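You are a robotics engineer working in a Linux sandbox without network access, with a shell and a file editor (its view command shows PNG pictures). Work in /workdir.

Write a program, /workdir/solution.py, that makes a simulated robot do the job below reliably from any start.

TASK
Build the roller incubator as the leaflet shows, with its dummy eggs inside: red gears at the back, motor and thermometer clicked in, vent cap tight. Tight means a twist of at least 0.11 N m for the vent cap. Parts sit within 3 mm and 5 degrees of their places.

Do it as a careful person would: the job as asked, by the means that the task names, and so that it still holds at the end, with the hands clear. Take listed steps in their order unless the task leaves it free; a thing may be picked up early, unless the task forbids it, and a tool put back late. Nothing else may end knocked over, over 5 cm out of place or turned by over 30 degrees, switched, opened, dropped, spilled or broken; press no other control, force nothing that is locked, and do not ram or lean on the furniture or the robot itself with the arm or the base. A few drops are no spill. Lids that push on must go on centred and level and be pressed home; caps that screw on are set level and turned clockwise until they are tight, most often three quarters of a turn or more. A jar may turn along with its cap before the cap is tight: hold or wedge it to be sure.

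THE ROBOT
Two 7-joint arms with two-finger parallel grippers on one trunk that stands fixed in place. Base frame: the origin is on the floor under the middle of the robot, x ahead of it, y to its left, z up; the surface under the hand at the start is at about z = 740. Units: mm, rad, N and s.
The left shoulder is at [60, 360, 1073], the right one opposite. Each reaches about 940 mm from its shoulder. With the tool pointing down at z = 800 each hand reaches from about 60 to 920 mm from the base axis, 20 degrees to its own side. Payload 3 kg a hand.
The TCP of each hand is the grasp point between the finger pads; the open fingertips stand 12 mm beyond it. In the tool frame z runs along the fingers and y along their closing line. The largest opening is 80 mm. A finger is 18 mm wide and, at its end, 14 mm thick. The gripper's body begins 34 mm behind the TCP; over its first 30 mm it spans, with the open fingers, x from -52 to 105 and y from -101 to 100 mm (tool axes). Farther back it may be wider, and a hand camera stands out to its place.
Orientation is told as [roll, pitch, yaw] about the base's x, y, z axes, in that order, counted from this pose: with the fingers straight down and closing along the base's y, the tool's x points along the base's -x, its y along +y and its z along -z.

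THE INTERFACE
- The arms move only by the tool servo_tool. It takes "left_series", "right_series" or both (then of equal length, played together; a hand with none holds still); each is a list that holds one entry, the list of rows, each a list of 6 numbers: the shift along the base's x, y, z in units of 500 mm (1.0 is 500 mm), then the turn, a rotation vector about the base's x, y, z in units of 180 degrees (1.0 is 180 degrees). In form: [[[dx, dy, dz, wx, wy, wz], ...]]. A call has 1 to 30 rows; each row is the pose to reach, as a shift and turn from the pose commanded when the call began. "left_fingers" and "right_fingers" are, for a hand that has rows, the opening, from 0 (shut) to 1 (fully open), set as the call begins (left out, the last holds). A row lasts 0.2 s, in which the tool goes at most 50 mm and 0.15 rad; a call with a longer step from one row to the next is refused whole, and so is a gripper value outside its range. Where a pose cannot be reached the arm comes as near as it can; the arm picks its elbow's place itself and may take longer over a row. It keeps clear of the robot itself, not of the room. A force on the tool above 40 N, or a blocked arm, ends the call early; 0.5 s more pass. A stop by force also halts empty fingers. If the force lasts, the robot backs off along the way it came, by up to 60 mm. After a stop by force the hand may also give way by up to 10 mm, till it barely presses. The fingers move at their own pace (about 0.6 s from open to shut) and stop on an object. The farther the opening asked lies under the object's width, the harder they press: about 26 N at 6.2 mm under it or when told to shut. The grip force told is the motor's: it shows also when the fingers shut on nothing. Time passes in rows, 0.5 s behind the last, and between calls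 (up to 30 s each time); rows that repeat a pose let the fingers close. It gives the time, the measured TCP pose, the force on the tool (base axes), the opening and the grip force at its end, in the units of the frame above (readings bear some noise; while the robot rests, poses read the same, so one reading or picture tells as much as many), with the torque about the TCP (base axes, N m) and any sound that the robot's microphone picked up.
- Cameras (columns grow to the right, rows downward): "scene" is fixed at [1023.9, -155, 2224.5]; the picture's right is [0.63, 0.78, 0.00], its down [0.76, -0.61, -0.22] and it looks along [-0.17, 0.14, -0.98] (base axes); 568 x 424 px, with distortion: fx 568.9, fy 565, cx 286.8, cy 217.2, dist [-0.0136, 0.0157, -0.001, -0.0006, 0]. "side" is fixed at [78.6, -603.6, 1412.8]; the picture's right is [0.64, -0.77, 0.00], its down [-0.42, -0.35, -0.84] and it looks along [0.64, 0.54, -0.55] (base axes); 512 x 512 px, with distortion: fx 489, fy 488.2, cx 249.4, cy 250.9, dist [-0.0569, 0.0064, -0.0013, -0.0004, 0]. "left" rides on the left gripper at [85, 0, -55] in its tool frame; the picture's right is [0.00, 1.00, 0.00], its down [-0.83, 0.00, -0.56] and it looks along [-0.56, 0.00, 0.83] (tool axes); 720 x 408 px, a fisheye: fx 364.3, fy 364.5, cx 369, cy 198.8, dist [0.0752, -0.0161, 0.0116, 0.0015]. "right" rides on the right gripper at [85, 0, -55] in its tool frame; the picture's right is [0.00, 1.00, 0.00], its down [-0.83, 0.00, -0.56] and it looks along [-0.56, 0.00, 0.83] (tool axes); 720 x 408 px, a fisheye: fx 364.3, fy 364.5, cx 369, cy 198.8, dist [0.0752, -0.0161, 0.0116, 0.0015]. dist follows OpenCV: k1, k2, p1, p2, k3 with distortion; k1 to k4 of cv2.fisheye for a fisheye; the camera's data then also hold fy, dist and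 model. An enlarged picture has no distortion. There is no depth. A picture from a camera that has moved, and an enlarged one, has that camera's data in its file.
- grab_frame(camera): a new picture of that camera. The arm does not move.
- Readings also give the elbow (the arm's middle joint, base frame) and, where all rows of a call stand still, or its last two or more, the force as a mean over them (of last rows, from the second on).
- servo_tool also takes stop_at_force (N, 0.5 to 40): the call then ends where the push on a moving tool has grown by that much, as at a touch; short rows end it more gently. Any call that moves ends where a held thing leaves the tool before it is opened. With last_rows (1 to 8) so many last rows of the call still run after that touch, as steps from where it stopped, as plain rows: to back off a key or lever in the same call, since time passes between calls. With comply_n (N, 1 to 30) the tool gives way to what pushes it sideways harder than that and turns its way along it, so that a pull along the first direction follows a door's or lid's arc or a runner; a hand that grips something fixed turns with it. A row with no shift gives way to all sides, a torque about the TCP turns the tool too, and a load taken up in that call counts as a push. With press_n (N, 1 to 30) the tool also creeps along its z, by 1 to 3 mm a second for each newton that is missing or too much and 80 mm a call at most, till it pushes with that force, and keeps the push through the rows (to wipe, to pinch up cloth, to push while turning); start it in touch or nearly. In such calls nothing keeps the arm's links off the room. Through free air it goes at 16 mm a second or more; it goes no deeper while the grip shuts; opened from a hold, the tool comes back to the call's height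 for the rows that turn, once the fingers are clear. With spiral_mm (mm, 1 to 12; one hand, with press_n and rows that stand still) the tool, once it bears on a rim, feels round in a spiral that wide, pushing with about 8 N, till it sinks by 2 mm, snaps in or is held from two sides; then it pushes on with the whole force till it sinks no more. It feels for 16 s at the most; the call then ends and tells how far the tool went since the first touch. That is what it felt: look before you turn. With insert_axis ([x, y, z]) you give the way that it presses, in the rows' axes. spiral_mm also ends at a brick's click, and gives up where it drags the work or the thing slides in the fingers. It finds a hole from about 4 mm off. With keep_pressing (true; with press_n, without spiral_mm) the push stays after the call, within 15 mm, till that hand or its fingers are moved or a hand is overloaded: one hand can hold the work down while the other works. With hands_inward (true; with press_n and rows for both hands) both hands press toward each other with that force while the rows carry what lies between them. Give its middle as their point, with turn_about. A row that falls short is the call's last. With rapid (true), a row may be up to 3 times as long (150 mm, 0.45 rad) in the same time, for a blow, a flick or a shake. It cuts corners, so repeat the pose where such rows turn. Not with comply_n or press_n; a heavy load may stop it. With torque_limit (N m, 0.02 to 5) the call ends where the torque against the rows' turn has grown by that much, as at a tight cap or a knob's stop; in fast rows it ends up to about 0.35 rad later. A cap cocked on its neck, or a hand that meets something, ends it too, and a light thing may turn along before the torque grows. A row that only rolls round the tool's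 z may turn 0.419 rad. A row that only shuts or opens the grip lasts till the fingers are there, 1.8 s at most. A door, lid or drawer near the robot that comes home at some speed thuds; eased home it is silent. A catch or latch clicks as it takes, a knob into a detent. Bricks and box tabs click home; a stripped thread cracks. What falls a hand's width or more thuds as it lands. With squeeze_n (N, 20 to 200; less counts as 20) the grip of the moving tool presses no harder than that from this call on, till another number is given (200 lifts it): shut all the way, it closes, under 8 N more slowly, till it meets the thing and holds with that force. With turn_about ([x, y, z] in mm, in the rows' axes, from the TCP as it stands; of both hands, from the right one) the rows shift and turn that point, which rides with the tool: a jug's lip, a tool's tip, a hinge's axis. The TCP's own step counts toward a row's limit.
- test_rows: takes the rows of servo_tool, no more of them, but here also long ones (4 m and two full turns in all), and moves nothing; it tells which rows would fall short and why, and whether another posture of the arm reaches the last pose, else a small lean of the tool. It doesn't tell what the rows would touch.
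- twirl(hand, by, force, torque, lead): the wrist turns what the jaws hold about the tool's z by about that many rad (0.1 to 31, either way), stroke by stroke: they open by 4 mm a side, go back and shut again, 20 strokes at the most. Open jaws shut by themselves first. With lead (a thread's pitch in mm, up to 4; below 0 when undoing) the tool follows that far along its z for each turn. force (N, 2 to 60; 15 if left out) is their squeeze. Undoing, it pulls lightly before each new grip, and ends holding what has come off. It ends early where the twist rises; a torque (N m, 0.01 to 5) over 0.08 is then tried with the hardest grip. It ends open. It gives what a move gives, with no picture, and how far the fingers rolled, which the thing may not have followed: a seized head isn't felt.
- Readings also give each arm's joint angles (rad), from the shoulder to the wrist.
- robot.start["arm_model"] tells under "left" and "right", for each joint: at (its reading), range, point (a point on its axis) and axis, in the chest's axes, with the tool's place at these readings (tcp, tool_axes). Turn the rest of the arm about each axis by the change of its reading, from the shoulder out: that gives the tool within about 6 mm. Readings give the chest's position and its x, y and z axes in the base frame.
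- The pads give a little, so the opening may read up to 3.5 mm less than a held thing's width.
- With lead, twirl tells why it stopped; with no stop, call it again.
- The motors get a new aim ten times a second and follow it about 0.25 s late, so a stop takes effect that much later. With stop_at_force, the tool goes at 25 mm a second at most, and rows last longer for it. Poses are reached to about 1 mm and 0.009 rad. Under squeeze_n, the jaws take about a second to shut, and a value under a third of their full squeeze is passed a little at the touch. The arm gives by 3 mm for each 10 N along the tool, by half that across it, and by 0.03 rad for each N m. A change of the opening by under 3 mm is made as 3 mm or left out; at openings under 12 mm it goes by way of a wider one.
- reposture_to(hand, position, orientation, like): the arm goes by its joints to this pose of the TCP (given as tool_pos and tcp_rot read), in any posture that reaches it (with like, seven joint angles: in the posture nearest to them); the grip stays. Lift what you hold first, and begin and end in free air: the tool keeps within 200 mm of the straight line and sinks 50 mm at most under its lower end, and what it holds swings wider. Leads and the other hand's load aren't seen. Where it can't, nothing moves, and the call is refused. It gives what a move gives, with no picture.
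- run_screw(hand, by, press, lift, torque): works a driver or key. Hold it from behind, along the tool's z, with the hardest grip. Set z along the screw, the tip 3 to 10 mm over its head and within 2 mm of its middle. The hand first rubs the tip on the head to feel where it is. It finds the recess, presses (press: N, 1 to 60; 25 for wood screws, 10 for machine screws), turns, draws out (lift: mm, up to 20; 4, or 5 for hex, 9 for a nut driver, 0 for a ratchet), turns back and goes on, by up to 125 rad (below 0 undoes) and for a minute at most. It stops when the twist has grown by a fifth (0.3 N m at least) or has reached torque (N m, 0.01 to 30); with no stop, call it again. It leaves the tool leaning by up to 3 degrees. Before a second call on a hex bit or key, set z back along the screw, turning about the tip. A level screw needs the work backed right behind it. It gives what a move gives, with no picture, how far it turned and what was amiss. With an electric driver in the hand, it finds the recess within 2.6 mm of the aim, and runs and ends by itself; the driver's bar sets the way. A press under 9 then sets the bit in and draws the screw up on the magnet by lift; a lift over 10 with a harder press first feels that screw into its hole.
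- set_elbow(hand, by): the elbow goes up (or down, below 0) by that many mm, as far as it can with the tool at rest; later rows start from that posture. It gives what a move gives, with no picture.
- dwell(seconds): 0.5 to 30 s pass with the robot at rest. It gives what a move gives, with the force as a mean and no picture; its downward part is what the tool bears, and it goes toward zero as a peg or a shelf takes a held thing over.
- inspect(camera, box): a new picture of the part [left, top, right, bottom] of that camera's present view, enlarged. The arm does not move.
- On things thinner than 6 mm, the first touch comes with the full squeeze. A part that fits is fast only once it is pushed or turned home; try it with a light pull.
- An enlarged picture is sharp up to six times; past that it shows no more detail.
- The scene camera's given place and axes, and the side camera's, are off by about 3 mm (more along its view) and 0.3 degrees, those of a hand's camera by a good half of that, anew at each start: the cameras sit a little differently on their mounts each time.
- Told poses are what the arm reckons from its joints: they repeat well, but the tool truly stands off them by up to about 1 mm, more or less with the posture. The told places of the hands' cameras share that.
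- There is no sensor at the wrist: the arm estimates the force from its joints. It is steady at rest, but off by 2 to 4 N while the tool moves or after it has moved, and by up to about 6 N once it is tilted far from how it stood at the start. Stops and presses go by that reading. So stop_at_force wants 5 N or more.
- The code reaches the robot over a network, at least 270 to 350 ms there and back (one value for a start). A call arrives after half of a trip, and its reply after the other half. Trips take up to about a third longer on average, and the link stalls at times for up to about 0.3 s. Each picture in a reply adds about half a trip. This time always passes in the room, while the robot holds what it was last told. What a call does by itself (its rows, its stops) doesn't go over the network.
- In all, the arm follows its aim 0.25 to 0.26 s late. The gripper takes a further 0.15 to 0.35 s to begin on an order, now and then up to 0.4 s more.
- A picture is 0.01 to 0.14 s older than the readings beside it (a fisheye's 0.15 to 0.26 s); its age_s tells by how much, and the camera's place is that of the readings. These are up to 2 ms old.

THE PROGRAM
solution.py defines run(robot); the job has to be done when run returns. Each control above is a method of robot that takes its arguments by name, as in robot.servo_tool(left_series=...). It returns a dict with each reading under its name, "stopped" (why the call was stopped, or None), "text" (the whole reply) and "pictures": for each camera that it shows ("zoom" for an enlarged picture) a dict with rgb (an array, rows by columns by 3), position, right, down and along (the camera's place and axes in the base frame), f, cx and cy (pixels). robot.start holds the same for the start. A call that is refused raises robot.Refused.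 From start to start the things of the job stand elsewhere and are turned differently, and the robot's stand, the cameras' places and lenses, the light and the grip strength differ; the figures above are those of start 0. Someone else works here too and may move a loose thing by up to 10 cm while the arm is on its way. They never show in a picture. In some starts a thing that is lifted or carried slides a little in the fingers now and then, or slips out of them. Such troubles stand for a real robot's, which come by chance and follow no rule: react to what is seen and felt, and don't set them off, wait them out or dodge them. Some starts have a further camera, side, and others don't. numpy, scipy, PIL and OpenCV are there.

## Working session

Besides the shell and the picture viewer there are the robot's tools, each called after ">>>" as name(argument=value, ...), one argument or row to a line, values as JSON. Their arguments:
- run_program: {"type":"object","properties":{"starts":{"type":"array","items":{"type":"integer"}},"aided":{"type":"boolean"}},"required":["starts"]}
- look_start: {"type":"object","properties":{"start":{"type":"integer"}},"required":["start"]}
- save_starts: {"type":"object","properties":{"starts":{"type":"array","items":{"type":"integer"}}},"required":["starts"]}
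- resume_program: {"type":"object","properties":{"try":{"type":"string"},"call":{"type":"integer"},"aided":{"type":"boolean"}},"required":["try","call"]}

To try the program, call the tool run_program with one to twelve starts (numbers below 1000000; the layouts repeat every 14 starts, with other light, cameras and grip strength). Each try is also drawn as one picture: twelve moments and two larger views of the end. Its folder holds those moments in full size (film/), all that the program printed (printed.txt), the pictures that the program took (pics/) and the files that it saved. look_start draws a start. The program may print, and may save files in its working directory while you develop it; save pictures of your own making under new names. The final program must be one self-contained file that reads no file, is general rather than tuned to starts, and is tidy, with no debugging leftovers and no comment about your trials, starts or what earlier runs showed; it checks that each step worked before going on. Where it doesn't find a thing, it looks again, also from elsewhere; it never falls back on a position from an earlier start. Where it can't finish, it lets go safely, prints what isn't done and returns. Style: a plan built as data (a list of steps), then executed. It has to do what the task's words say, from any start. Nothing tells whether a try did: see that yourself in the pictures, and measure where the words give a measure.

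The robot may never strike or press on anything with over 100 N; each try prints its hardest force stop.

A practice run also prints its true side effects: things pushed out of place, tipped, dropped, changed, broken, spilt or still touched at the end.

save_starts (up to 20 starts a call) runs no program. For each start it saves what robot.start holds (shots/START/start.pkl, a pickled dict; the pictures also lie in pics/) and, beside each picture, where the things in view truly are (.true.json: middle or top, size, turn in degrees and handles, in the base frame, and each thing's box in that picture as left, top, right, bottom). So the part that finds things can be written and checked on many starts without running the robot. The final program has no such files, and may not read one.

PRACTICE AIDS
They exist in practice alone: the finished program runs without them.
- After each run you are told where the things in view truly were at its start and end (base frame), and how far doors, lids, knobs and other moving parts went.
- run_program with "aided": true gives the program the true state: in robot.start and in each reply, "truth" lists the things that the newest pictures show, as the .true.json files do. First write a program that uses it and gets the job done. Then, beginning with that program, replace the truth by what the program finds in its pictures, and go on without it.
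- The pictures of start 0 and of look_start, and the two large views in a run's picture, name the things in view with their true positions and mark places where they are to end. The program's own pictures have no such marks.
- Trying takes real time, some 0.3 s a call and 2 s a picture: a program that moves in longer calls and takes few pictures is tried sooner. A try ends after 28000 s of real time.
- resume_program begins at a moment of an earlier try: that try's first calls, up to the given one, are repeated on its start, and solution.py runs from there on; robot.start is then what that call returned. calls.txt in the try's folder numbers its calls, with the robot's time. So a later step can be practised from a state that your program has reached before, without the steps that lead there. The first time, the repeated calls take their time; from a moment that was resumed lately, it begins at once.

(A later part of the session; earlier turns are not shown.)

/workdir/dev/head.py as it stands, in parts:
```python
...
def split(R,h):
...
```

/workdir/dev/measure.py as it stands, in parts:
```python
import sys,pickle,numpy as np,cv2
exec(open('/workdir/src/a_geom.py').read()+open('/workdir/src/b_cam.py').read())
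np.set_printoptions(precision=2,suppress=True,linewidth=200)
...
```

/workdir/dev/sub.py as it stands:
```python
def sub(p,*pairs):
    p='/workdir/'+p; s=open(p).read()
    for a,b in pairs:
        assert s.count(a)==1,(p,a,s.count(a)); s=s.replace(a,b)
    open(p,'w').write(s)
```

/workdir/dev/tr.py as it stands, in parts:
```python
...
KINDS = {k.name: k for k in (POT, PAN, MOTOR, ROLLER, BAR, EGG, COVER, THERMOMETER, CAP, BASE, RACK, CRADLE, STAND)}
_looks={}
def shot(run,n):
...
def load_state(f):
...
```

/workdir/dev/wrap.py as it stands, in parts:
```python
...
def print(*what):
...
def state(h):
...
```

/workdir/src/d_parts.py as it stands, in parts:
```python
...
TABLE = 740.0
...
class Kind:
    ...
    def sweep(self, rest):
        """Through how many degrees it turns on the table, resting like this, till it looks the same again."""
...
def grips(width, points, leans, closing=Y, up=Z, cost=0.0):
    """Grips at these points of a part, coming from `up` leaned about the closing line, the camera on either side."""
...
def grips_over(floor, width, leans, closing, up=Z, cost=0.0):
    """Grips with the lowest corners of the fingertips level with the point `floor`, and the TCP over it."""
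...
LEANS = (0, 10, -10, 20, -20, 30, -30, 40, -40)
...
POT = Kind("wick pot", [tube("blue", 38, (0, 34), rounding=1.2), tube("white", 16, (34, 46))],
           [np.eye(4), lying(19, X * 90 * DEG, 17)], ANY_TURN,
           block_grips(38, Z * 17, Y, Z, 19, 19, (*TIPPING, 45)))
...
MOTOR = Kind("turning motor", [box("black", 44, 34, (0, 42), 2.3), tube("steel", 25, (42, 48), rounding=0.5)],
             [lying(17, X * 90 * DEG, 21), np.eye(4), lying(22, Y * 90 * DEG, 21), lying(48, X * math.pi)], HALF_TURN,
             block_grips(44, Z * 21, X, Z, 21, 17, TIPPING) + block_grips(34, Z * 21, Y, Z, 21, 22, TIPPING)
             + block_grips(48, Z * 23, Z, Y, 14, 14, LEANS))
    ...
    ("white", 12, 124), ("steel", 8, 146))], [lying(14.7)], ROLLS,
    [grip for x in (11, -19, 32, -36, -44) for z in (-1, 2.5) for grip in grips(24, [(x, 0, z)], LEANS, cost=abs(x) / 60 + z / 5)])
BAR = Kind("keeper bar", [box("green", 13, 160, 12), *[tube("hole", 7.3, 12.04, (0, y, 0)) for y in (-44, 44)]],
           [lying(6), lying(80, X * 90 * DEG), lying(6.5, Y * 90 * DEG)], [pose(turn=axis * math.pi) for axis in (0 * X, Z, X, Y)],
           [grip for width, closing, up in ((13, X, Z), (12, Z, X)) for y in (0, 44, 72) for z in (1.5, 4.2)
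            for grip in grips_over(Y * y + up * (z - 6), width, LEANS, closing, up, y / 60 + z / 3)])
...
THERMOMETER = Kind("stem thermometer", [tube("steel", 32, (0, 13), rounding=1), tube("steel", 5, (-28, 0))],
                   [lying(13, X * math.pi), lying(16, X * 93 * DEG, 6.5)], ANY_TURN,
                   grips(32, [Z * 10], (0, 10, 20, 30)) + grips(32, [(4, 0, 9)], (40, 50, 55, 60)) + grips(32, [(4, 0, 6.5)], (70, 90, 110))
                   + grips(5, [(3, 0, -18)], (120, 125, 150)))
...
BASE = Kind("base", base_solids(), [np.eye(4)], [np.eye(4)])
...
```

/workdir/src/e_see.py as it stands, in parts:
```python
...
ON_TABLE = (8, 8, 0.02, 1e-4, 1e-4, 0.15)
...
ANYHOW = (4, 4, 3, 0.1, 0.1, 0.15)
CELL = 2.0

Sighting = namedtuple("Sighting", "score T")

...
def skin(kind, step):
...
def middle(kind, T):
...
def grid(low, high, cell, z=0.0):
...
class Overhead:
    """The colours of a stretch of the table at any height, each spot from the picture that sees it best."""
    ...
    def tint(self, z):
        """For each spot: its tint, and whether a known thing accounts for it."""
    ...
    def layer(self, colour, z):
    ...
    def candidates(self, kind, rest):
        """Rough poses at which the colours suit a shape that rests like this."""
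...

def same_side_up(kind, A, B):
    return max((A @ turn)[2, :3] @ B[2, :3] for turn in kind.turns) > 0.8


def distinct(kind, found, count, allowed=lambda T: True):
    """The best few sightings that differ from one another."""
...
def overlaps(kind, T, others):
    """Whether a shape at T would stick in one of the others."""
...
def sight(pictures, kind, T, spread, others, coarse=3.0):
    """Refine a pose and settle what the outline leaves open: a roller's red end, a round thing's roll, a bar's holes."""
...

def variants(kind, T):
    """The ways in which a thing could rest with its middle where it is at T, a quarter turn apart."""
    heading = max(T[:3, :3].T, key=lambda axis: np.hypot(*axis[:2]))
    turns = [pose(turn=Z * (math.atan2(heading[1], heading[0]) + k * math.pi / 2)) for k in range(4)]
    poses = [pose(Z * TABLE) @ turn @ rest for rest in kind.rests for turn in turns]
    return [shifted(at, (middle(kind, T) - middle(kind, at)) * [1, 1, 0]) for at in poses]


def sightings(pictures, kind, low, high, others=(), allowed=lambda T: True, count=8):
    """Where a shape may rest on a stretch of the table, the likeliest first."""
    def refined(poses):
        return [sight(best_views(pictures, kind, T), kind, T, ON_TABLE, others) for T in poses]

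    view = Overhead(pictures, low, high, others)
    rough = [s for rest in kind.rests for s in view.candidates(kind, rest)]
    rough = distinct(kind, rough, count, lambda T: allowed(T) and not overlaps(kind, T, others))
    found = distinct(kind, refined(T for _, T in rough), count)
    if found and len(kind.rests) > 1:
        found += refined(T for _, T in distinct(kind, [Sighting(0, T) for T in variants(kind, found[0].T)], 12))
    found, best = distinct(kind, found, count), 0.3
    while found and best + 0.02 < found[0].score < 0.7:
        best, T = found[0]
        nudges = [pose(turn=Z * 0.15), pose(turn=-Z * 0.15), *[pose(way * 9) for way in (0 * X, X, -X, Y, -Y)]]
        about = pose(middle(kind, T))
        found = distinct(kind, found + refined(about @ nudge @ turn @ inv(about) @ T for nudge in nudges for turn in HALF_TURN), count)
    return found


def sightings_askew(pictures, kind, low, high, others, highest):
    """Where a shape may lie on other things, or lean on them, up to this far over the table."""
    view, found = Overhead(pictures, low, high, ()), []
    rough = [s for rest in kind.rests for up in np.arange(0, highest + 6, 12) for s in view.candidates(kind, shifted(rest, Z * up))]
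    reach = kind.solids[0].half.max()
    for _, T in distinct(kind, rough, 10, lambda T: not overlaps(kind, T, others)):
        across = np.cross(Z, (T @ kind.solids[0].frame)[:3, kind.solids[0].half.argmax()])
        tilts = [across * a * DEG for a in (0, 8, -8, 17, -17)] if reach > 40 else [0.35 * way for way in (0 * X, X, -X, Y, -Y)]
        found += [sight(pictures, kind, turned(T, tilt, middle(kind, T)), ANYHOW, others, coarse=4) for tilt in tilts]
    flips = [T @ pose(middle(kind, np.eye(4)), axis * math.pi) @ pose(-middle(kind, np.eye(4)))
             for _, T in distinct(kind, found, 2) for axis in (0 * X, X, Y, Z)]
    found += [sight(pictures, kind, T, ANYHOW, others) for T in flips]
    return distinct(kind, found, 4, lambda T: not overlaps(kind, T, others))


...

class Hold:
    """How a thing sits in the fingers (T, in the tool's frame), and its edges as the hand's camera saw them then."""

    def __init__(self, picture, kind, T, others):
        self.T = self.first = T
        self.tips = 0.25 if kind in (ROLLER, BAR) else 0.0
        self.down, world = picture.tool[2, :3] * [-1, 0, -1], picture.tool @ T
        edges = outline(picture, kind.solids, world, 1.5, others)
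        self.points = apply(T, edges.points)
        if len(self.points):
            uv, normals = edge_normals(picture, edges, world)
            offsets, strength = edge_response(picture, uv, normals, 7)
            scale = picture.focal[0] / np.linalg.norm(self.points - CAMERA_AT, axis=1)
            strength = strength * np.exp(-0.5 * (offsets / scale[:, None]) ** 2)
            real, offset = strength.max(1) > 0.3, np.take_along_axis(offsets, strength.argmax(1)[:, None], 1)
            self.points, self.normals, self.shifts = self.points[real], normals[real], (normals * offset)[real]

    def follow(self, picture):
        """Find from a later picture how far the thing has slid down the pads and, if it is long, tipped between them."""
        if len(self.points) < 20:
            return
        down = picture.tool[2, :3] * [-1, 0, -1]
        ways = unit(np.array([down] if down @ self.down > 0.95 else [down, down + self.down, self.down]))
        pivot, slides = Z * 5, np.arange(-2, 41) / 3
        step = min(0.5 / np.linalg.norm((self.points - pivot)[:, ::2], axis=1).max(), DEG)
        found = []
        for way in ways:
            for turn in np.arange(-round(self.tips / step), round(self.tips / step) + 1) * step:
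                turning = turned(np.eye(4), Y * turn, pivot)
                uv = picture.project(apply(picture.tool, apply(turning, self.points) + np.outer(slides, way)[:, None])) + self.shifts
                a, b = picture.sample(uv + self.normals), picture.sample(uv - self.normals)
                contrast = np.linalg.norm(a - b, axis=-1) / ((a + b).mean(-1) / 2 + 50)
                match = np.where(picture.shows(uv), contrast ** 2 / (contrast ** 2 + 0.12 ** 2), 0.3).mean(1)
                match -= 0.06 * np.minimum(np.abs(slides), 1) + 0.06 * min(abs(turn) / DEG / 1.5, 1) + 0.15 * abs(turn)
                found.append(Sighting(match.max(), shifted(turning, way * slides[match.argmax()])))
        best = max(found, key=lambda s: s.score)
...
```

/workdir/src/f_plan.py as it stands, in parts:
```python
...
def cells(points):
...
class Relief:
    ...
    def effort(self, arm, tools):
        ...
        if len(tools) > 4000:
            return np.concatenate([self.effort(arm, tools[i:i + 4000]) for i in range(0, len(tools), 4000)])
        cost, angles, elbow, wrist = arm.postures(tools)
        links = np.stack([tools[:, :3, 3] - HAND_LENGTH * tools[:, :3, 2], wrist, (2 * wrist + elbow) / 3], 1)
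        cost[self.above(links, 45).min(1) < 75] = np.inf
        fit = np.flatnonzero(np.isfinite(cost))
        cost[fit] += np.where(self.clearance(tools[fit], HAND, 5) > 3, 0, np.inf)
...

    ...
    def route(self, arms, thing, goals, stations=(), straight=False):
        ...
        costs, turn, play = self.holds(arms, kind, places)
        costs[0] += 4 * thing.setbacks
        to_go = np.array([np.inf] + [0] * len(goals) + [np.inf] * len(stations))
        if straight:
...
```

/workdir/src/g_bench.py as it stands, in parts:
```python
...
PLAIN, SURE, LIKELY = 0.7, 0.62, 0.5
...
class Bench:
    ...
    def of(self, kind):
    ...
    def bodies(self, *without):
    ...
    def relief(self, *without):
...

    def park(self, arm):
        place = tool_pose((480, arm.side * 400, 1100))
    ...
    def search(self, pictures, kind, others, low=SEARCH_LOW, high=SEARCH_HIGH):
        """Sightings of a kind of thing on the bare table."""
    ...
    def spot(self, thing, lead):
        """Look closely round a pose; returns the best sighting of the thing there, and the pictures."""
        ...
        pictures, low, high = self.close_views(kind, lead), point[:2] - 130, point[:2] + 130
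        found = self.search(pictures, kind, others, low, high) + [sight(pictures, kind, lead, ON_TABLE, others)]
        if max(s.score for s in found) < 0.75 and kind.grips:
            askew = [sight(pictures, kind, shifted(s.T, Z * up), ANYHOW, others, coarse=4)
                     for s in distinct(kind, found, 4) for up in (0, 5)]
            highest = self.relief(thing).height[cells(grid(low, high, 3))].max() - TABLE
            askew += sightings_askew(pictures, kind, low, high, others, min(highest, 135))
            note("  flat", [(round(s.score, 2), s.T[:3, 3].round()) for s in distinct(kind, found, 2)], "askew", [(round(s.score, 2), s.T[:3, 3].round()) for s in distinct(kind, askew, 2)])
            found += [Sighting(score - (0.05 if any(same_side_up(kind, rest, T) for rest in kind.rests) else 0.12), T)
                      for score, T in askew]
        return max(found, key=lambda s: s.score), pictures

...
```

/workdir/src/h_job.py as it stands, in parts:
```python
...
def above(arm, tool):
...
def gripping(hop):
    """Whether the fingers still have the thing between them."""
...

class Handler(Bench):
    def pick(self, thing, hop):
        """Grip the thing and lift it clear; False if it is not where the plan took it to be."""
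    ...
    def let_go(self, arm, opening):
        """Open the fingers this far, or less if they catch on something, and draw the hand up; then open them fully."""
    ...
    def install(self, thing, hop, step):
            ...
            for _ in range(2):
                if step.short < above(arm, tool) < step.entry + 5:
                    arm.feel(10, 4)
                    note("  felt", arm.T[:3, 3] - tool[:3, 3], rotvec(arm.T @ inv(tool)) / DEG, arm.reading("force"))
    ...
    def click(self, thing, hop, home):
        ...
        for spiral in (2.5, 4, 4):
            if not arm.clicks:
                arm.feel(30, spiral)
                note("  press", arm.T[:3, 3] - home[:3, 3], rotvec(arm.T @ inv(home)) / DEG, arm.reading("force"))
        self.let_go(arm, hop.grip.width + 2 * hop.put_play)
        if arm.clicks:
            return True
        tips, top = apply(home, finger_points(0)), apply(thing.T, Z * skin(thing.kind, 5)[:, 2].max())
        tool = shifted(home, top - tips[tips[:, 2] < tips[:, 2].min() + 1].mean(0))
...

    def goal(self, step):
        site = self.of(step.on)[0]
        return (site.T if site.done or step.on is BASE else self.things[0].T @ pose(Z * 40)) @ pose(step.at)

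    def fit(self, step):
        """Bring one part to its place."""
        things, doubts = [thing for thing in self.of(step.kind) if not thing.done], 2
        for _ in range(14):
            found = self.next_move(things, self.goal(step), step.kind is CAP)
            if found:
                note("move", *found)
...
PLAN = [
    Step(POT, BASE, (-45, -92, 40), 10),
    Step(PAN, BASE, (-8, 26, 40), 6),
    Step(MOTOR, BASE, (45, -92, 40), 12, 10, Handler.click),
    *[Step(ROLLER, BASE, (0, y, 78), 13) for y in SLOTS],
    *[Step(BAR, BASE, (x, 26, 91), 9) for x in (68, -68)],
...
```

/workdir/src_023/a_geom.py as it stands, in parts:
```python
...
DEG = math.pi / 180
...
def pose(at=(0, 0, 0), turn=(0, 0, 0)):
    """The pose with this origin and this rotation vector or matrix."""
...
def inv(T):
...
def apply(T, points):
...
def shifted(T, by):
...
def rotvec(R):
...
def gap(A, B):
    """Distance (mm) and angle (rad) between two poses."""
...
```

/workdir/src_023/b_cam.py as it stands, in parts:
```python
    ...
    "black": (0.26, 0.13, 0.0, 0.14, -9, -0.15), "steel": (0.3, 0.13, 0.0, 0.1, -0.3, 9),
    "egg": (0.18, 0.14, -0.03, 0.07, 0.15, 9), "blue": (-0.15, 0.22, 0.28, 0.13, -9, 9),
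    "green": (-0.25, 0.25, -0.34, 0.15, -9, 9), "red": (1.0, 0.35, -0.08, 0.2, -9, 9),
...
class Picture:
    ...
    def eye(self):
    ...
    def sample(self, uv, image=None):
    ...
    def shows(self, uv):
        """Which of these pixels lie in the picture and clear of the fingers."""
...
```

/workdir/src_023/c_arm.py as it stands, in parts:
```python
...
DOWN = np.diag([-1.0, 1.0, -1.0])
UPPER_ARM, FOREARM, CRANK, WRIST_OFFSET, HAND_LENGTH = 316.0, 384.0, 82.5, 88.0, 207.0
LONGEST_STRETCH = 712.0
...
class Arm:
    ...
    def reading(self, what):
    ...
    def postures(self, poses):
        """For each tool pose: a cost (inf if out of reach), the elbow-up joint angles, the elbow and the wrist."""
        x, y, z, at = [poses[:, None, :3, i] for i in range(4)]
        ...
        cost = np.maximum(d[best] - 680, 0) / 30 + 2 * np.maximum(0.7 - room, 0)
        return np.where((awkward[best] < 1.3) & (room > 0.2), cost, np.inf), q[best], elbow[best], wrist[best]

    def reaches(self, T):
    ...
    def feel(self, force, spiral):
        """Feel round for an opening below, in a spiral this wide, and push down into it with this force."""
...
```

View /tmp/s.png

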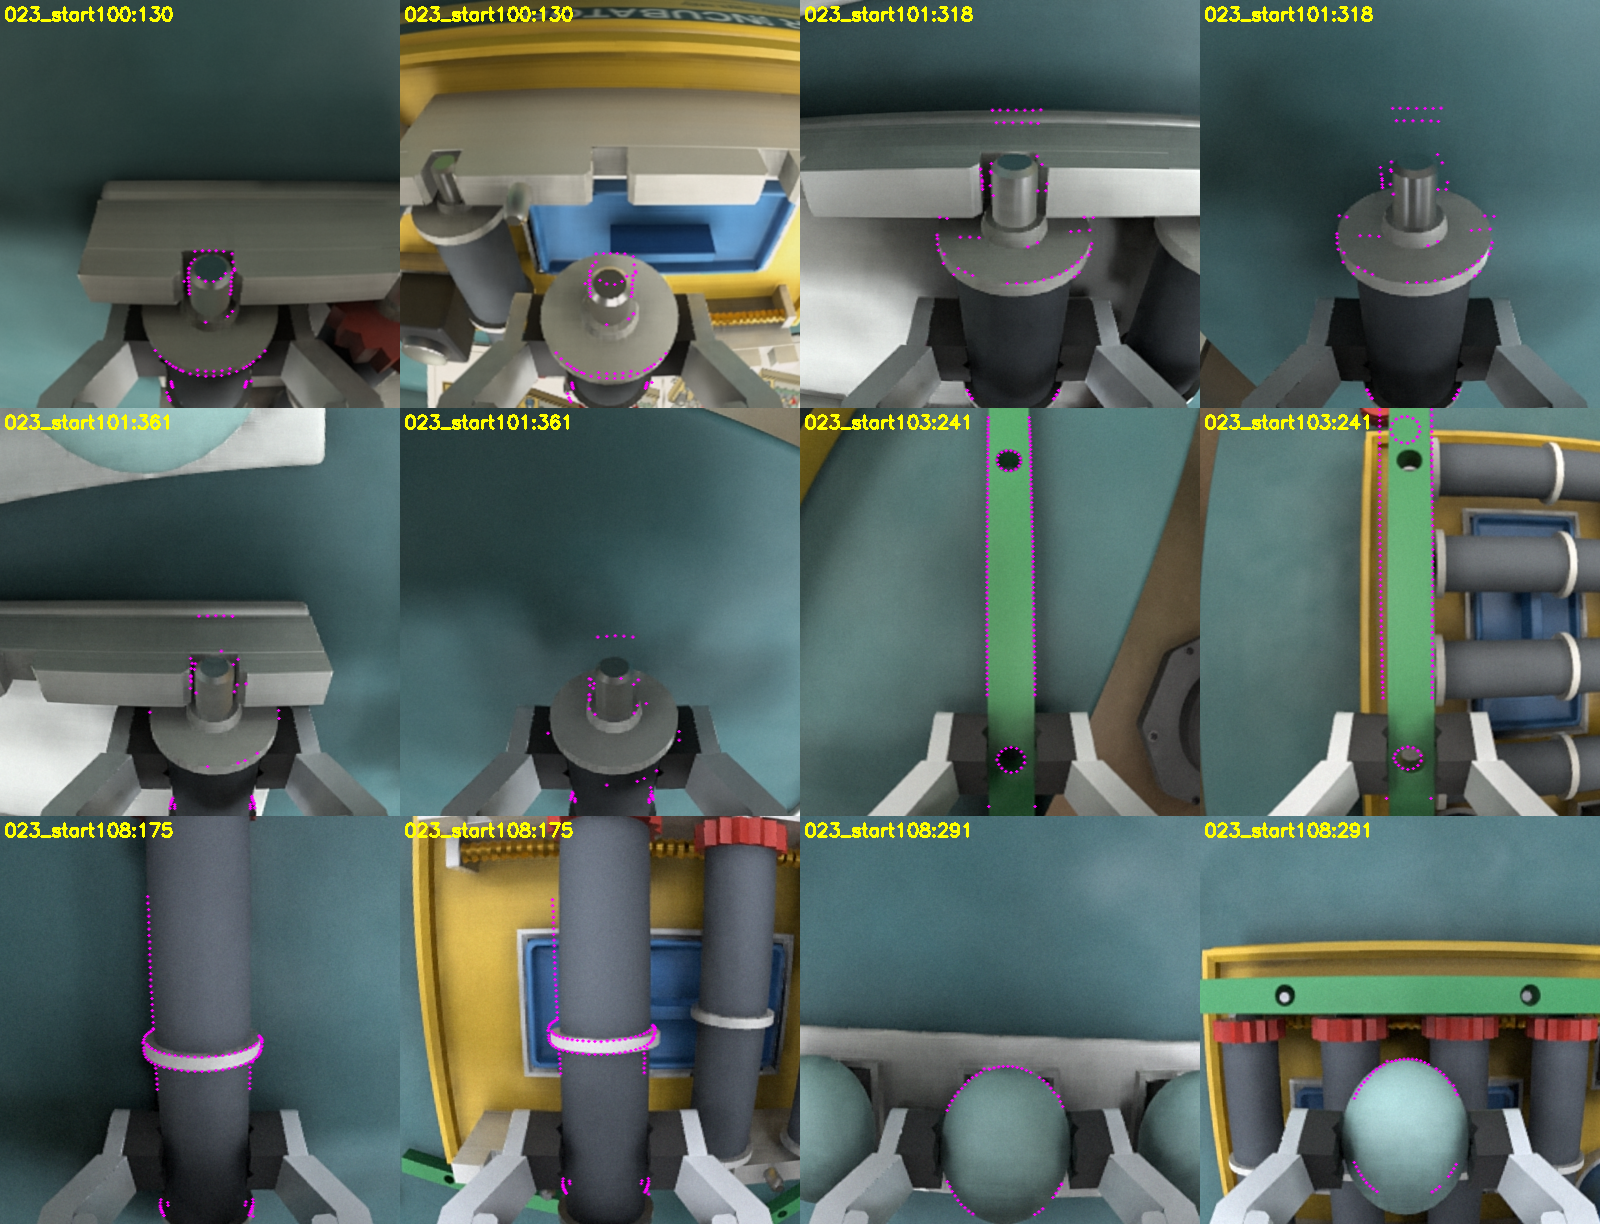

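```bash
cd /workdir; export OMP_NUM_THREADS=1 OPENBLAS_NUM_THREADS=1; cp -r src src_024; python3 - <<'E'
exec(open('/workdir/dev/sub.py').read())
sub('src/e_see.py',
('''            self.points, self.normals, self.shifts = self.points[real], normals[real], (normals * offset)[real]
''','''            self.points, self.normals, self.shifts = self.points[real], normals[real], (normals * offset)[real]
            self.hues = picture.sample(uv + normals * (offset + BESIDE), picture.tint)[:, real, :2]
'''),
('''pivot, slides = Z * 5, np.arange(-2, 41) / 3''','''pivot, slides = Z * 5, np.arange(-2, 41 if len(ways) == 1 else 64) / 3'''),
('''                match = np.where(picture.shows(uv), contrast ** 2 / (contrast ** 2 + 0.12 ** 2), 0.3).mean(1)
''','''                hues = picture.sample(uv[:, None] + self.normals * BESIDE, picture.tint)[..., :2]
                alike = 1 / (1 + (np.linalg.norm(hues - self.hues, axis=-1).min(1) / 0.2) ** 2)
                match = np.where(picture.shows(uv), alike * contrast ** 2 / (contrast ** 2 + 0.12 ** 2), 0.3).mean(1)
'''),
('''CELL = 2.0
''','''CELL = 2.0
BESIDE = np.array([-3.0, 3.0])[:, None, None]
'''))
E
python3 dev/t_hold2.py 020,021,022,023,024
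```

```text
023_start100 93 motor 102 0.46 [-0.4  0.  -0.5] 0.0 old [-0.2  0.   1. ] 0.0 err [-0.2 -0.4 -1. ] 0
023_start100 130 roller 76 0.25 [0. 0. 0.] 6.6 old [-0.1  0.  -0.3] 0.0 err [ 0.   0.2 -1. ] 96
023_start101 318 roller 79 0.34 [0. 0. 0.] 0.0 old [0. 0. 0.] 0.0 err [ 7.8 -1.4 -0.1] 90
023_start101 361 roller 48 0.2 [0. 0. 0.] 6.8 old [0. 0. 0.] 6.8 err [8.5 2.9 2.7] 90
023_start103 241 bar 148 0.2 [0. 0. 0.] 10.3 old [0. 0. 0.] 14.4 err [-0.4  0.2 -7.4] 0
023_start106 138 roller 182 0.46 [-0.6  0.   1.6] 0.0 old [0. 0. 0.] 0.0 err [-0.4  0.4  1.6] 90
023_start106 455 egg 40 0.28 [0.1 0.  0.3] 0.0 old [1.  0.  2.8] 0.0 err [-1.5  0.8  0.3] 90
023_start107 223 bar 139 0.51 [0. 0. 0.] -1.1 old [0.2 0.  1.3] 0.0 err [ 0.3 -0.5 -1.7] 0
023_start108 102 motor 104 0.54 [-1.1  0.   0.8] 0.0 old [0. 0. 0.] 0.0 err [ 0.1 -1.7 -0.1] 1
023_start108 175 roller 125 0.37 [-3.7  0.  10. ] 0.0 old [-3.7  0.  10. ] 0.0 err [-0.1  0.5  4.2] 98
023_start108 291 egg 46 0.6 [-6.7  0.  11.5] 0.0 old [-6.7  0.  11.5] 0.0 err [ 1.7 -0.  10. ] 92
023_start110 125 motor 102 0.53 [-1.6  0.   1.1] 0.0 old [-0.1  0.   0.7] 0.0 err [ 0.2 -2.1 -0.2] 0
023_start111 74 motor 86 0.21 [17.9  0.  10.2] 0.0 old [0. 0. 0.] 0.0 err [-0.6  0.5 20.8] 1
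024_start112 177 motor 97 0.44 [-15.2   0.   13. ] 0.0 old [5.6 0.  6.6] 0.0 err [-0.6 -2.9 -2.2] 7
024_start114 90 motor 97 0.57 [-1.5  0.   1.3] 0.0 old [-0.1  0.   0.7] 0.0 err [ 0.2 -1.9 -0.3] 1
024_start115 320 bar 89 0.49 [0. 0. 0.] 0.0 old [0. 0. 0.] 0.0 err [-0.6 -3.3 -0.6] 0
024_start118 240 bar 32 0.6 [0.7 0.  1.2] 8.2 old [0.2 0.  0.3] 0.4 err [ 0.9  1.4 11.3] 0
024_start120 309 bar 104 0.3 [0. 0. 0.] 0.0 old [0. 0. 0.] 2.9 err [ 0.1  0.9 -0.2] 1
024_start120 395 bar 107 0.28 [0. 0. 0.] 0.0 old [0. 0. 0.] 2.9 err [ 0.1 -0.8 -0. ] 0
398 [0.9 1.8 8. ] 9 38
```

```bash
cd /workdir; export OMP_NUM_THREADS=1 OPENBLAS_NUM_THREADS=1; python3 - <<'E'
exec(open('/workdir/dev/sub.py').read())
sub('src/e_see.py',
('''            self.hues = picture.sample(uv + normals * (offset + BESIDE), picture.tint)[:, real, :2]
''','''            self.hues = hue(picture.sample(uv + normals * (offset + BESIDE))[:, real])
'''),
('''                hues = picture.sample(uv[:, None] + self.normals * BESIDE, picture.tint)[..., :2]
                alike = 1 / (1 + (np.linalg.norm(hues - self.hues, axis=-1).min(1) / 0.2) ** 2)
''','''                change = np.linalg.norm(hue(picture.sample(uv[:, None] + self.normals * BESIDE)) - self.hues, axis=-1)
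                alike = 1 / (1 + (change.min(1) / 0.15) ** 4)
'''),
('''class Hold:''','''def hue(rgb):
    grey = rgb.mean(-1, keepdims=True)
    return (rgb - grey) / (grey + 50)


class Hold:'''))
E
python3 dev/t_hold2.py 020,021,022,023,024
```

```text
023_start100 93 motor 102 0.57 [-0.2  0.  -0.3] 0.0 old [-0.2  0.   1. ] 0.0 err [-0.2 -0.4 -0.7] 0
023_start100 130 roller 76 0.26 [-0.1  0.  -0.3] 0.0 old [-0.1  0.  -0.3] 0.0 err [ 0.4  0.2 -5.4] 96
023_start101 318 roller 79 0.35 [0. 0. 0.] 0.0 old [0. 0. 0.] 0.0 err [ 7.8 -1.4 -0.1] 90
023_start101 361 roller 48 0.2 [0. 0. 0.] 6.8 old [0. 0. 0.] 6.8 err [8.5 2.9 2.7] 90
023_start103 241 bar 148 0.26 [-8.6  0.  10.2] 0.0 old [0. 0. 0.] 14.4 err [-0.3  0.7 13.2] 0
023_start106 455 egg 40 0.34 [0.1 0.  0.3] 0.0 old [1.  0.  2.8] 0.0 err [-1.5  0.8  0.3] 90
023_start108 175 roller 125 0.38 [-3.7  0.  10. ] 0.0 old [-3.7  0.  10. ] 0.0 err [-0.1  0.5  4.2] 98
023_start108 291 egg 46 0.61 [-6.7  0.  11.5] 0.0 old [-6.7  0.  11.5] 0.0 err [ 1.7 -0.  10. ] 92
023_start110 125 motor 102 0.6 [-1.4  0.   1. ] 0.0 old [-0.1  0.   0.7] 0.0 err [ 0.2 -1.8 -0.2] 0
023_start111 74 motor 86 0.23 [-2.2  0.   3.8] 0.0 old [0. 0. 0.] 0.0 err [-0.5 -3.9  0.1] 1
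024_start112 177 motor 97 0.51 [-16.    0.   13.6] 0.0 old [5.6 0.  6.6] 0.0 err [-0.6 -3.9 -2.2] 7
024_start115 320 bar 89 0.6 [0. 0. 0.] 0.0 old [0. 0. 0.] 0.0 err [-0.6 -3.3 -0.6] 0
024_start120 309 bar 104 0.38 [0. 0. 0.] 2.5 old [0. 0. 0.] 2.9 err [ 0.   1.1 -3.3] 1
398 [0.9 1.8 5.5] 10 39
```

```bash
cd /workdir; export OMP_NUM_THREADS=1 OPENBLAS_NUM_THREADS=1; cp src_024/e_see.py src/e_see.py; python3 - <<'E'
exec(open('/workdir/dev/sub.py').read())
sub('src/b_cam.py',('"egg": (0.18, 0.14,','"egg": (0.12, 0.1,'))
sub('src/e_see.py',
('''pivot, slides = Z * 5, np.arange(-2, 41) / 3''','''pivot, slides = Z * 5, np.arange(-2, 41 if len(ways) == 1 else 58) / 3'''),
('''def same_side_up(kind, A, B):
    return max((A @ turn)[2, :3] @ B[2, :3] for turn in kind.turns) > 0.8
''','''def same_side_up(kind, A, B, cosine=0.8):
    return max((A @ turn)[2, :3] @ B[2, :3] for turn in kind.turns) > cosine


def at_rest(kind, T, cosine=0.8):
    """Whether a shape at T is about as it would rest on the table."""
    return any(same_side_up(kind, rest, T, cosine) for rest in kind.rests)
'''),
('''def sightings_askew(pictures, kind, low, high, others, highest):
    """Where a shape may lie on other things, or lean on them, up to this far over the table."""
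    view, found = Overhead(pictures, low, high, ()), []
    rough = [s for rest in kind.rests for up in np.arange(0, highest + 6, 12) for s in view.candidates(kind, shifted(rest, Z * up))]
    reach = kind.solids[0].half.max()
    for _, T in distinct(kind, rough, 10, lambda T: not overlaps(kind, T, others)):
''','''def sightings_askew(pictures, kind, low, high, others, relief):
    """Where a shape may lie on other things, or lean on them; the relief is theirs."""
    view, found = Overhead(pictures, low, high, ()), []
    highest, points = min(relief.height[cells(grid(low, high, 3))].max() - TABLE, 135), skin(kind, 5)
    rough = [s for rest in kind.rests for up in np.arange(0, highest + 6, 12) for s in view.candidates(kind, shifted(rest, Z * up))]
    reach = kind.solids[0].half.max()
    for _, T in distinct(kind, rough, 12, lambda T: relief.above(apply(T, points), 3).min() < 9 and not overlaps(kind, T, others)):
'''),
('''    found += [sight(pictures, kind, T, ANYHOW, others) for T in flips]
''','''    found += [sight(pictures, kind, T, ANYHOW, others) for T in flips if at_rest(kind, T, 0.4)]
'''))
sub('src/g_bench.py',
('''        found = self.search(pictures, kind, others, low, high) + [sight(pictures, kind, lead, ON_TABLE, others)]
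''','''        seats = [T for T in self.seats(kind) if gap(T, lead)[0] < 150 and not overlaps(kind, T, others)]
        found = self.search(pictures, kind, others, low, high) + [sight(pictures, kind, T, ON_TABLE, others) for T in [lead, *seats]]
'''),
('''            highest = self.relief(thing).height[cells(grid(low, high, 3))].max() - TABLE
            askew += sightings_askew(pictures, kind, low, high, others, min(highest, 135))
''','''            askew += sightings_askew(pictures, kind, low, high, others, self.relief(thing))
'''),
('''            found += [Sighting(score - (0.05 if any(same_side_up(kind, rest, T) for rest in kind.rests) else 0.12), T)
                      for score, T in askew]
''','''            found += [Sighting(score - (0.05 if at_rest(kind, T) else 0.12), T) for score, T in askew]
'''),
('''    def park(self, arm):''','''    def goal(self, step):
        site = self.of(step.on)[0]
        return (site.T if site.done or step.on is BASE else self.things[0].T @ pose(Z * 40)) @ pose(step.at)

    def seats(self, kind):
        """The poses in which a thing of this kind sits in its holder or in the incubator."""
        return [holder.T @ seat for holder in self.things for part, seat in holder.kind.seats if part is kind] \\
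            + [self.goal(step) for step in PLAN if step.kind is kind]

    def park(self, arm):'''))
sub('src/h_job.py',
('''    def goal(self, step):
        site = self.of(step.on)[0]
        return (site.T if site.done or step.on is BASE else self.things[0].T @ pose(Z * 40)) @ pose(step.at)

''',''))
E
cat > dev/t_spot.py <<'E'
"re-run spot() on the stored close views"
exec(open('/workdir/dev/tr.py').read())
import re
np.set_printoptions(precision=1,suppress=True)
def note(*w): pass
def centre(kind,T):
    L=skin(kind,3); return apply(T,(L.min(0)+L.max(0))/2)
part,parts=int(sys.argv[2]),int(sys.argv[3]); cases=[]
for f in sorted(sum((glob.glob(f'/workdir/runs/{r}*/log.txt') for r in sys.argv[1].split(',')),[])):
    for l in open(f):
        m=re.match(r' *(\d+) find (\w+ \w+) ([\d.]+) \[([^\]]*)\]',l)
        if m: cases.append((f.split('/')[-2],int(m.group(1)),m.group(2),float(m.group(3)),np.array(m.group(4).split(),float)))
seen=set(); good=0; tot=0
for run,n,name,old,at in cases[part::parts]:
    if len(sys.argv)>4 and not any(k in f'{run}:{n}:{name}' for k in sys.argv[4].split(',')): continue
    try: shot(run,n)
    except Exception: continue
    L=_looks[glob.glob(f'/workdir/runs/{run}*')[0]]; S=[shot(run,k) for k in [k for k in L if k<=n][-3:]]; P=[s[0] for s in S]; W=S[-1][1]
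    A=sum(np.eye(3)-np.outer(p.T[:3,2],p.T[:3,2]) for p in P); aim=np.linalg.solve(A,sum((np.eye(3)-np.outer(p.T[:3,2],p.T[:3,2]))@p.eye for p in P))
    kind=KINDS[name]; cand=[w for w in W if w.kind is kind and not w.done]
    if not cand: continue
    t=min(cand,key=lambda w:np.linalg.norm(middle(kind,w.T)-aim))
    if np.linalg.norm(middle(kind,t.T)-aim)>20: continue
    O=[o for p in P for o in p.truth or () if name.split()[-1]==o['name'].split()[-1] and not any(np.linalg.norm(centre(kind,w.T)-o['centre'])<5 for w in W if w.kind is kind and w is not t)]
    if not O: continue
    o=min(O,key=lambda o:np.linalg.norm(aim-o['centre']))
    st=sorted(glob.glob(f'/workdir/runs/{run}/state[0-9]*.pkl'))[0]
    h=load_state(st); h.things=W; h.close_views=lambda *a:P; t0=time.time()
    s,_=h.spot(t,t.T); e=o['centre']-centre(kind,s.T); tot+=1; ok=np.linalg.norm(e)<3 and s.score>SURE; good+=ok
    if not ok or old<SURE or np.linalg.norm(at-middle(kind,s.T))>3: print(run,n,name,'old',old,'new',round(s.score,2),'moved',round(np.linalg.norm(at-middle(kind,s.T))),'err',e,s.T[:3,2],'true',o['centre'],o.get('tilt'),round(time.time()-t0),'s',flush=True)
print(good,'of',tot)
E
(timeout 560 python3 dev/t_spot.py 020,021,022,023,024 0 2 > /tmp/a0.txt 2>&1 &  timeout 560 python3 dev/t_spot.py 020,021,022,023,024 1 2 > /tmp/a1.txt 2>&1; wait); cat /tmp/a0.txt /tmp/a1.txt | sort
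```

```text
024_start112 210 turning motor old 0.49 new 0.51 moved 13 err [-30.3 108.3  14.2] [-1.  -0.1  0. ] true [793.0, -55.0, 809.0] 90 19 s
024_start120 444 dummy egg old 0.39 new 0.74 moved 40 err [ 0.9 -0.7 -0.5] [-0. -0.  1.] true [670.0, -152.0, 765.0] 83 10 s
024_start122 101 water pan old 0.83 new 0.83 moved 0 err [ 1.7  1.7 13. ] [ 0.1 -0.  -1. ] true [755.0, 71.0, 790.0] 0 1 s
024_start122 87 water pan old 0.66 new 0.7 moved 6 err [ 0.1 -0.8 -0.5] [0. 0. 1.] true [755.0, 71.0, 790.0] 0 23 s
024_start122 94 water pan old 0.82 new 0.82 moved 0 err [ 1.6  1.3 13.1] [ 0.1 -0.  -1. ] true [755.0, 71.0, 790.0] 0 1 s
32 of 33
34 of 36
```

```bash
cd /workdir; export OMP_NUM_THREADS=1 OPENBLAS_NUM_THREADS=1; cat > /tmp/t.py <<'E'
exec(open('/workdir/dev/tr.py').read())
np.set_printoptions(precision=2,suppress=True)
run='024_start112'; S=[shot(run,k) for k in (205,208,210)]; P=[s[0] for s in S]; W=S[-1][1]
t=[w for w in W if w.kind is MOTOR][0]; h=load_state(f'/workdir/runs/{run}/state2.pkl'); h.things=W; others=h.bodies(t); R=h.relief(t)
c=middle(MOTOR,t.T)[:2]; view=Overhead(P,c-130,c+130,()); kind=MOTOR; points=skin(kind,5)
rough=[s for rest in kind.rests for up in np.arange(0,100,12) for s in view.candidates(kind,shifted(rest,Z*up))]
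for s in distinct(kind,rough,25,lambda T: R.above(apply(T,points),3).min()<9 and not overlaps(kind,T,others)): print(round(s.score,2),middle(kind,s.T).round(),s.T[:3,2])
print()
for s in distinct(kind,[s for s in rough if np.linalg.norm(middle(kind,s.T)[:2]-[795,-53])<15],8): print(round(s.score,2),middle(kind,s.T).round(),s.T[:3,2],R.above(apply(s.T,points),3).min(),overlaps(kind,s.T,others), round(sight(P,kind,s.T,ANYHOW,others,coarse=4).score,2))
im=np.hstack([view.layer('black',z) for z in (72,84)]+[view.layer('round black',84)]); cv2.imwrite('/tmp/s.png',cv2.resize(np.uint8(im*255),None,fx=3,fy=3))
print([P[2].tint[v,u] for u,v in((400,200),(380,220),(300,80),(470,40))],[P[0].tint[v,u] for u,v in((320,220),(370,190),(330,150))])
E
python3 /tmp/t.py
```

```text
0.84 [794. -53. 803.] [ 0. -0. -1.]
0.84 [ 796. -153.  798.] [1. 0. 0.]
0.84 [792. -49. 803.] [ 0. -0. -1.]
0.83 [794. -51. 803.] [ 0.  0. -1.]
0.83 [794. -55. 798.] [0.53 0.85 0.  ]
0.83 [ 822. -157.  797.] [0. 0. 1.]
0.82 [794. -49. 815.] [ 0. -0. -1.]
0.81 [ 826. -161.  798.] [-1.   -0.05  0.  ]
0.81 [796. -53. 815.] [ 0.  0. -1.]
0.81 [796. -53. 810.] [-0.22 -0.98  0.  ]
0.81 [ 790. -155.  797.] [0. 0. 1.]
0.81 [ 794. -159.  798.] [-1.   -0.05  0.  ]
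0.81 [ 796. -157.  793.] [-0.95 -0.31  0.  ]
0.81 [ 796. -157.  797.] [0. 0. 1.]
0.81 [792. -53. 810.] [0.75 0.66 0.  ]
0.81 [ 824. -149.  797.] [0. 0. 1.]
0.81 [794. -51. 815.] [ 0. -0. -1.]
0.81 [ 824. -155.  793.] [-0.95 -0.31  0.  ]
0.8 [794. -49. 805.] [ 0. -1.  0.]
0.8 [ 796. -151.  797.] [0. 0. 1.]
0.8 [794. -51. 793.] [ 0. -1.  0.]
0.8 [ 828. -159.  797.] [0. 0. 1.]
0.8 [788. -53. 803.] [ 0.  0. -1.]
0.79 [794. -51. 827.] [ 0. -0. -1.]
0.79 [792. -55. 793.] [0.41 0.91 0.  ]

0.85 [794. -53. 803.] [ 0.  0. -1.] -15.4974365234375 True 0.51
0.84 [794. -51. 774.] [0.64 0.76 0.  ] -39.49859619140625 True 0.4
0.84 [796. -51. 767.] [ 0. -0. -1.] -54.98529052734375 True 0.39
0.84 [794. -53. 803.] [ 0. -0. -1.] -15.49737548828125 False 0.44
0.84 [796. -53. 779.] [ 0. -0. -1.] -39.497314453125 True 0.48
0.84 [792. -49. 791.] [ 0. -0. -1.] -28.7293701171875 True 0.53
0.84 [796. -51. 791.] [ 0. -0. -1.] -27.49737548828125 True 0.5
0.83 [794. -55. 786.] [0.53 0.85 0.  ] -27.49859619140625 True 0.38
[array([ 0.28,  0.01, -0.57], dtype=float32), array([ 0.27,  0.01, -0.55], dtype=float32), array([0.03, 0.  , 0.11], dtype=float32), array([ 0.23,  0.04, -0.01], dtype=float32)] [array([ 0.3 ,  0.  , -0.52], dtype=float32), array([ 0.41, -0.24, -0.68], dtype=float32), array([ 0.49, -0.62, -0.92], dtype=float32)]
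```

```bash
cd /workdir; export OMP_NUM_THREADS=1 OPENBLAS_NUM_THREADS=1; python3 - <<'E'
exec(open('/workdir/dev/sub.py').read())
sub('src/e_see.py',
('''def variants(kind, T):
    """The ways in which a thing could rest with its middle where it is at T, a quarter turn apart."""
    heading = max(T[:3, :3].T, key=lambda axis: np.hypot(*axis[:2]))
    turns = [pose(turn=Z * (math.atan2(heading[1], heading[0]) + k * math.pi / 2)) for k in range(4)]
    poses = [pose(Z * TABLE) @ turn @ rest for rest in kind.rests for turn in turns]
''','''def variants(kind, T, step=90):
    """The ways in which a thing could rest with its middle over where it is at T, so many degrees apart."""
    x, y, _ = max(T[:3, :3].T, key=lambda axis: np.hypot(*axis[:2]))
    poses = [pose(Z * TABLE, Z * (math.atan2(y, x) + yaw * DEG)) @ rest
             for rest in kind.rests for yaw in range(0, kind.sweep(rest), step)]
'''),
('''        found += refined(T for _, T in distinct(kind, [Sighting(0, T) for T in variants(kind, found[0].T)], 12))
''','''        found += refined(variants(kind, found[0].T))
'''),
('''    reach = kind.solids[0].half.max()
    for _, T in distinct(kind, rough, 12, lambda T: relief.above(apply(T, points), 3).min() < 9 and not overlaps(kind, T, others)):
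''','''    rough = distinct(kind, rough, 12, lambda T: relief.above(apply(T, points), 3).min() < 9 and not overlaps(kind, T, others))
    reach = kind.solids[0].half.max()
    for _, T in rough:
'''),
('''    flips = [T @ pose(middle(kind, np.eye(4)), axis * math.pi)''','''    if found and len(kind.rests) > 1 and max(s.score for s in found) < 0.7:
        for T in variants(kind, rough[0].T, 20) + variants(kind, distinct(kind, found, 1)[0].T, 20):
            settled = shifted(T, -Z * relief.above(apply(T, points), 0).min())
            found.append(sight(pictures, kind, settled, ANYHOW, others, coarse=4))
    flips = [T @ pose(middle(kind, np.eye(4)), axis * math.pi)'''))
E
python3 - <<'E'
exec(open('/workdir/dev/tr.py').read())
for k in (POT,MOTOR,BAR,THERMOMETER): print(k.name,[k.sweep(r) for r in k.rests])
E
python3 dev/t_spot.py 024 0 1 112:210
```

```text
wick pot [np.int64(15), np.int64(360)]
turning motor [np.int64(360), np.int64(180), np.int64(360), np.int64(180)]
keeper bar [np.int64(180), np.int64(180), np.int64(180)]
stem thermometer [np.int64(15), np.int64(360)]
024_start112 210 turning motor old 0.49 new 0.6 moved 116 err [ 0.1 -0.2 -0.1] [-0.3 -1.   0. ] true [793.0, -55.0, 809.0] 90 40 s
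0 of 1
```

```bash
cd /workdir; export OMP_NUM_THREADS=1 OPENBLAS_NUM_THREADS=1; python3 - <<'E'
exec(open('/workdir/dev/sub.py').read())
sub('src/c_arm.py',
('''"""For each tool pose: a cost (inf if out of reach), the elbow-up joint angles, the elbow and the wrist."""''',
 '''"""For each tool pose: a cost (inf if out of reach), the elbow-up joint angles, and points within wrist and forearm."""'''),
('''        return np.where((awkward[best] < 1.3) & (room > 0.2), cost, np.inf), q[best], elbow[best], wrist[best]
''','''        links = np.stack([wrist + WRIST_OFFSET * u, wrist, (2 * wrist + elbow) / 3, wrist + self.side * BULGE * np.cross(z, u)], 2)
        return np.where((awkward[best] < 1.3) & (room > 0.2), cost, np.inf), q[best], links[best]
'''),
('''UPPER_ARM, FOREARM, CRANK, WRIST_OFFSET, HAND_LENGTH = 316.0, 384.0, 82.5, 88.0, 207.0''',
 '''UPPER_ARM, FOREARM, CRANK, BULGE, WRIST_OFFSET, HAND_LENGTH = 316.0, 384.0, 82.5, 90.0, 88.0, 207.0'''))
sub('src/f_plan.py',
('''        cost, angles, elbow, wrist = arm.postures(tools)
        links = np.stack([tools[:, :3, 3] - HAND_LENGTH * tools[:, :3, 2], wrist, (2 * wrist + elbow) / 3], 1)
        cost[self.above(links, 45).min(1) < 75] = np.inf
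''','''        cost, angles, links = arm.postures(tools)
        cost += np.where(self.above(links, 45).min(1) > 75, 0, np.inf) + 2 * (self.above(links[:, 3], 110) < 75)
'''),
('''        costs[0] += 4 * thing.setbacks
''','''        costs[[gap(T, thing.T)[0] < 40 and k not in range(1, len(goals) + 1) for k, T in enumerate(places)]] += 4 * thing.setbacks
'''))
sub('src/d_parts.py',
('''    [grip for x in (11, -19, 32, -36, -44) for z in (-1, 2.5) for grip in grips(24, [(x, 0, z)], LEANS, cost=abs(x) / 60 + z / 5)])
''','''    [grip for x in (11, -19, 32, -36, -44) for z, cost in ((-1, -0.2), (2.5, 0.5), (8, 9))
     for grip in grips(24, [(x, 0, z)], LEANS, cost=abs(x) / 60 + cost)]
    + [grip for x in (-72, 72) for grip in grips_over(X * x - Z * 2.5, 8, LEANS[:3], Y, cost=12)])
'''))
sub('src/h_job.py',
('''class Handler(Bench):
''','''def on_course(hop, home):
    return gripping(hop) and np.linalg.norm((hop.arm.T - home)[:2, 3]) < 8


class Handler(Bench):
'''),
('''                if step.short < above(arm, tool) < step.entry + 5:
''','''                if step.short < above(arm, tool) < step.entry + 5 and on_course(hop, tool):
'''),
('''            if not arm.clicks:
                arm.feel(30, spiral)
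                note("  press", arm.T[:3, 3] - home[:3, 3], rotvec(arm.T @ inv(home)) / DEG, arm.reading("force"))
        self.let_go(arm, hop.grip.width + 2 * hop.put_play)
        if arm.clicks:
            return True
''','''            if not arm.clicks and on_course(hop, home):
                arm.feel(30, spiral)
                note("  press", arm.T[:3, 3] - home[:3, 3], rotvec(arm.T @ inv(home)) / DEG, arm.reading("force"))
        astray = not on_course(hop, home)
        self.let_go(arm, hop.grip.width + 2 * hop.put_play)
        if arm.clicks or astray:
            return arm.clicks > 0
'''))
E
grep -n "postures(" src/*.py dev/*.py | cut -c1-150; grep -h "press\|felt" runs/02[34]*/log.txt | grep -v "#" | awk '{$1="";print}' | sed 's/\] \[/]|[/g' | cut -d'|' -f1 | sort | awk '{printf "%s; ",$0}' | cut -c1-3500
```

```text
src/c_arm.py:55:    def postures(self, poses):
src/c_arm.py:88:        return bool(np.isfinite(self.postures(T[None])[0][0]))
src/c_arm.py:150:                      like=self.postures(T[None])[1][0].tolist())
src/f_plan.py:123:        cost, angles, links = arm.postures(tools)
src/g_bench.py:72:            ways.append((height + pull * (2 if load else 0.5) + 30 * np.isinf(arm.postures(path)[0]).sum(), corners))
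dev/t_drag.py:9:        c,q,_,_=a.postures(T[None])
dev/t_elbow.py:7:        r=l['state']['readings']; a=Arm(None,r,l['hand']); c,q,el,wr=a.postures(a.T[None]); e=a.reading('elbow')
dev/tr.py:65:                c,q,el,wr=a.postures(t[None]); L=R.above(np.array([t[:3,3]-207*t[:3,2],wr[0],(2*wr[0]+el[0])/3]),45).min()-75
 felt [ -2.7 -11.8 -4.3];  felt [ 0.1 -0.2 -0.1];  felt [ 0.4 -1.4 -0.4];  felt [-0.4 -0.1 -0.1];  felt [-0.5 -0. 0. ];  felt [-0.8 -1.1 -0.4];  felt [-1.3 -0.1 2.7];  felt [-1.6 -1.4 -0.1];  felt [-2. 0.7 -0.4];  felt [-2.4 -1.3 2.9];  felt [-2.5 -1.4 1.4];  felt [-2.7 -1.4 8.5];  felt [0.4 0.6 0.2];  felt [0.5 0.7 7. ];  press [ -5.6 -19.6 -26.4];  press [ 0. 0.5 -0.8];  press [ 0.1 -0.3 -1.5];  press [ 0.1 -0.7 -0.1];  press [ 0.1 -17.5 -6.1];  press [ 0.1 0.1 -0. ];  press [ 0.1 0.1 -0.2];  press [ 0.1 0.5 -0.5];  press [ 0.2 -0.3 -0.2];  press [ 0.2 -0.6 -1. ];  press [ 0.2 0.7 -0.4];  press [ 0.3 -0.1 -0.7];  press [ 0.3 0.2 -0.1];  press [ 0.3 0.3 -0.2];  press [ 0.5 -0.5 -1.5];  press [ 0.5 0.6 -0.1];  press [ 0.6 -0.3 -0.3];  press [ 0.6 -1.2 -0.8];  press [ 0.7 -0.1 -0.7];  press [ 0.7 1.2 -0.8];  press [ 0.9 -0.6 7.6];  press [ 1. -0.6 -0.1];  press [ 1.4 -1. -2.4];  press [-0. -0.5 -0.6];  press [-0.1 -0.1 -0.1];  press [-0.1 0.3 -0.6];  press [-0.1 0.7 -0.9];  press [-0.3 -0.6 -2. ];  press [-0.3 0.2 0. ];  press [-0.3 0.3 0. ];  press [-0.4 0. -0.3];  press [-0.5 -3.7 1.1];  press [-0.6 -0.4 -1.3];  press [-0.6 -1.2 -3.9];  press [-0.7 -0.3 -0.4];  press [-0.7 -0.6 7. ];  press [-0.8 0.9 -1.2];  press [-0.9 0.2 -1. ];  press [-0.9 0.2 -1.4];  press [-1.1 -0. -0. ];  press [-1.4 1.1 8.9];  press [-1.8 0.1 -1.3];  press [-1.9 0.1 -1.6];  press [-16.9 -19.9 -26.5];  press [-2.3 1.5 -1.2];  press [-2.3 1.7 5.8];  press [-2.6 0.1 -0.1];  press [-2.9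 -3.3 6.5];  press [-3.7 -1.6 -0.5];  press [0.2 1.5 5.4]; 
```

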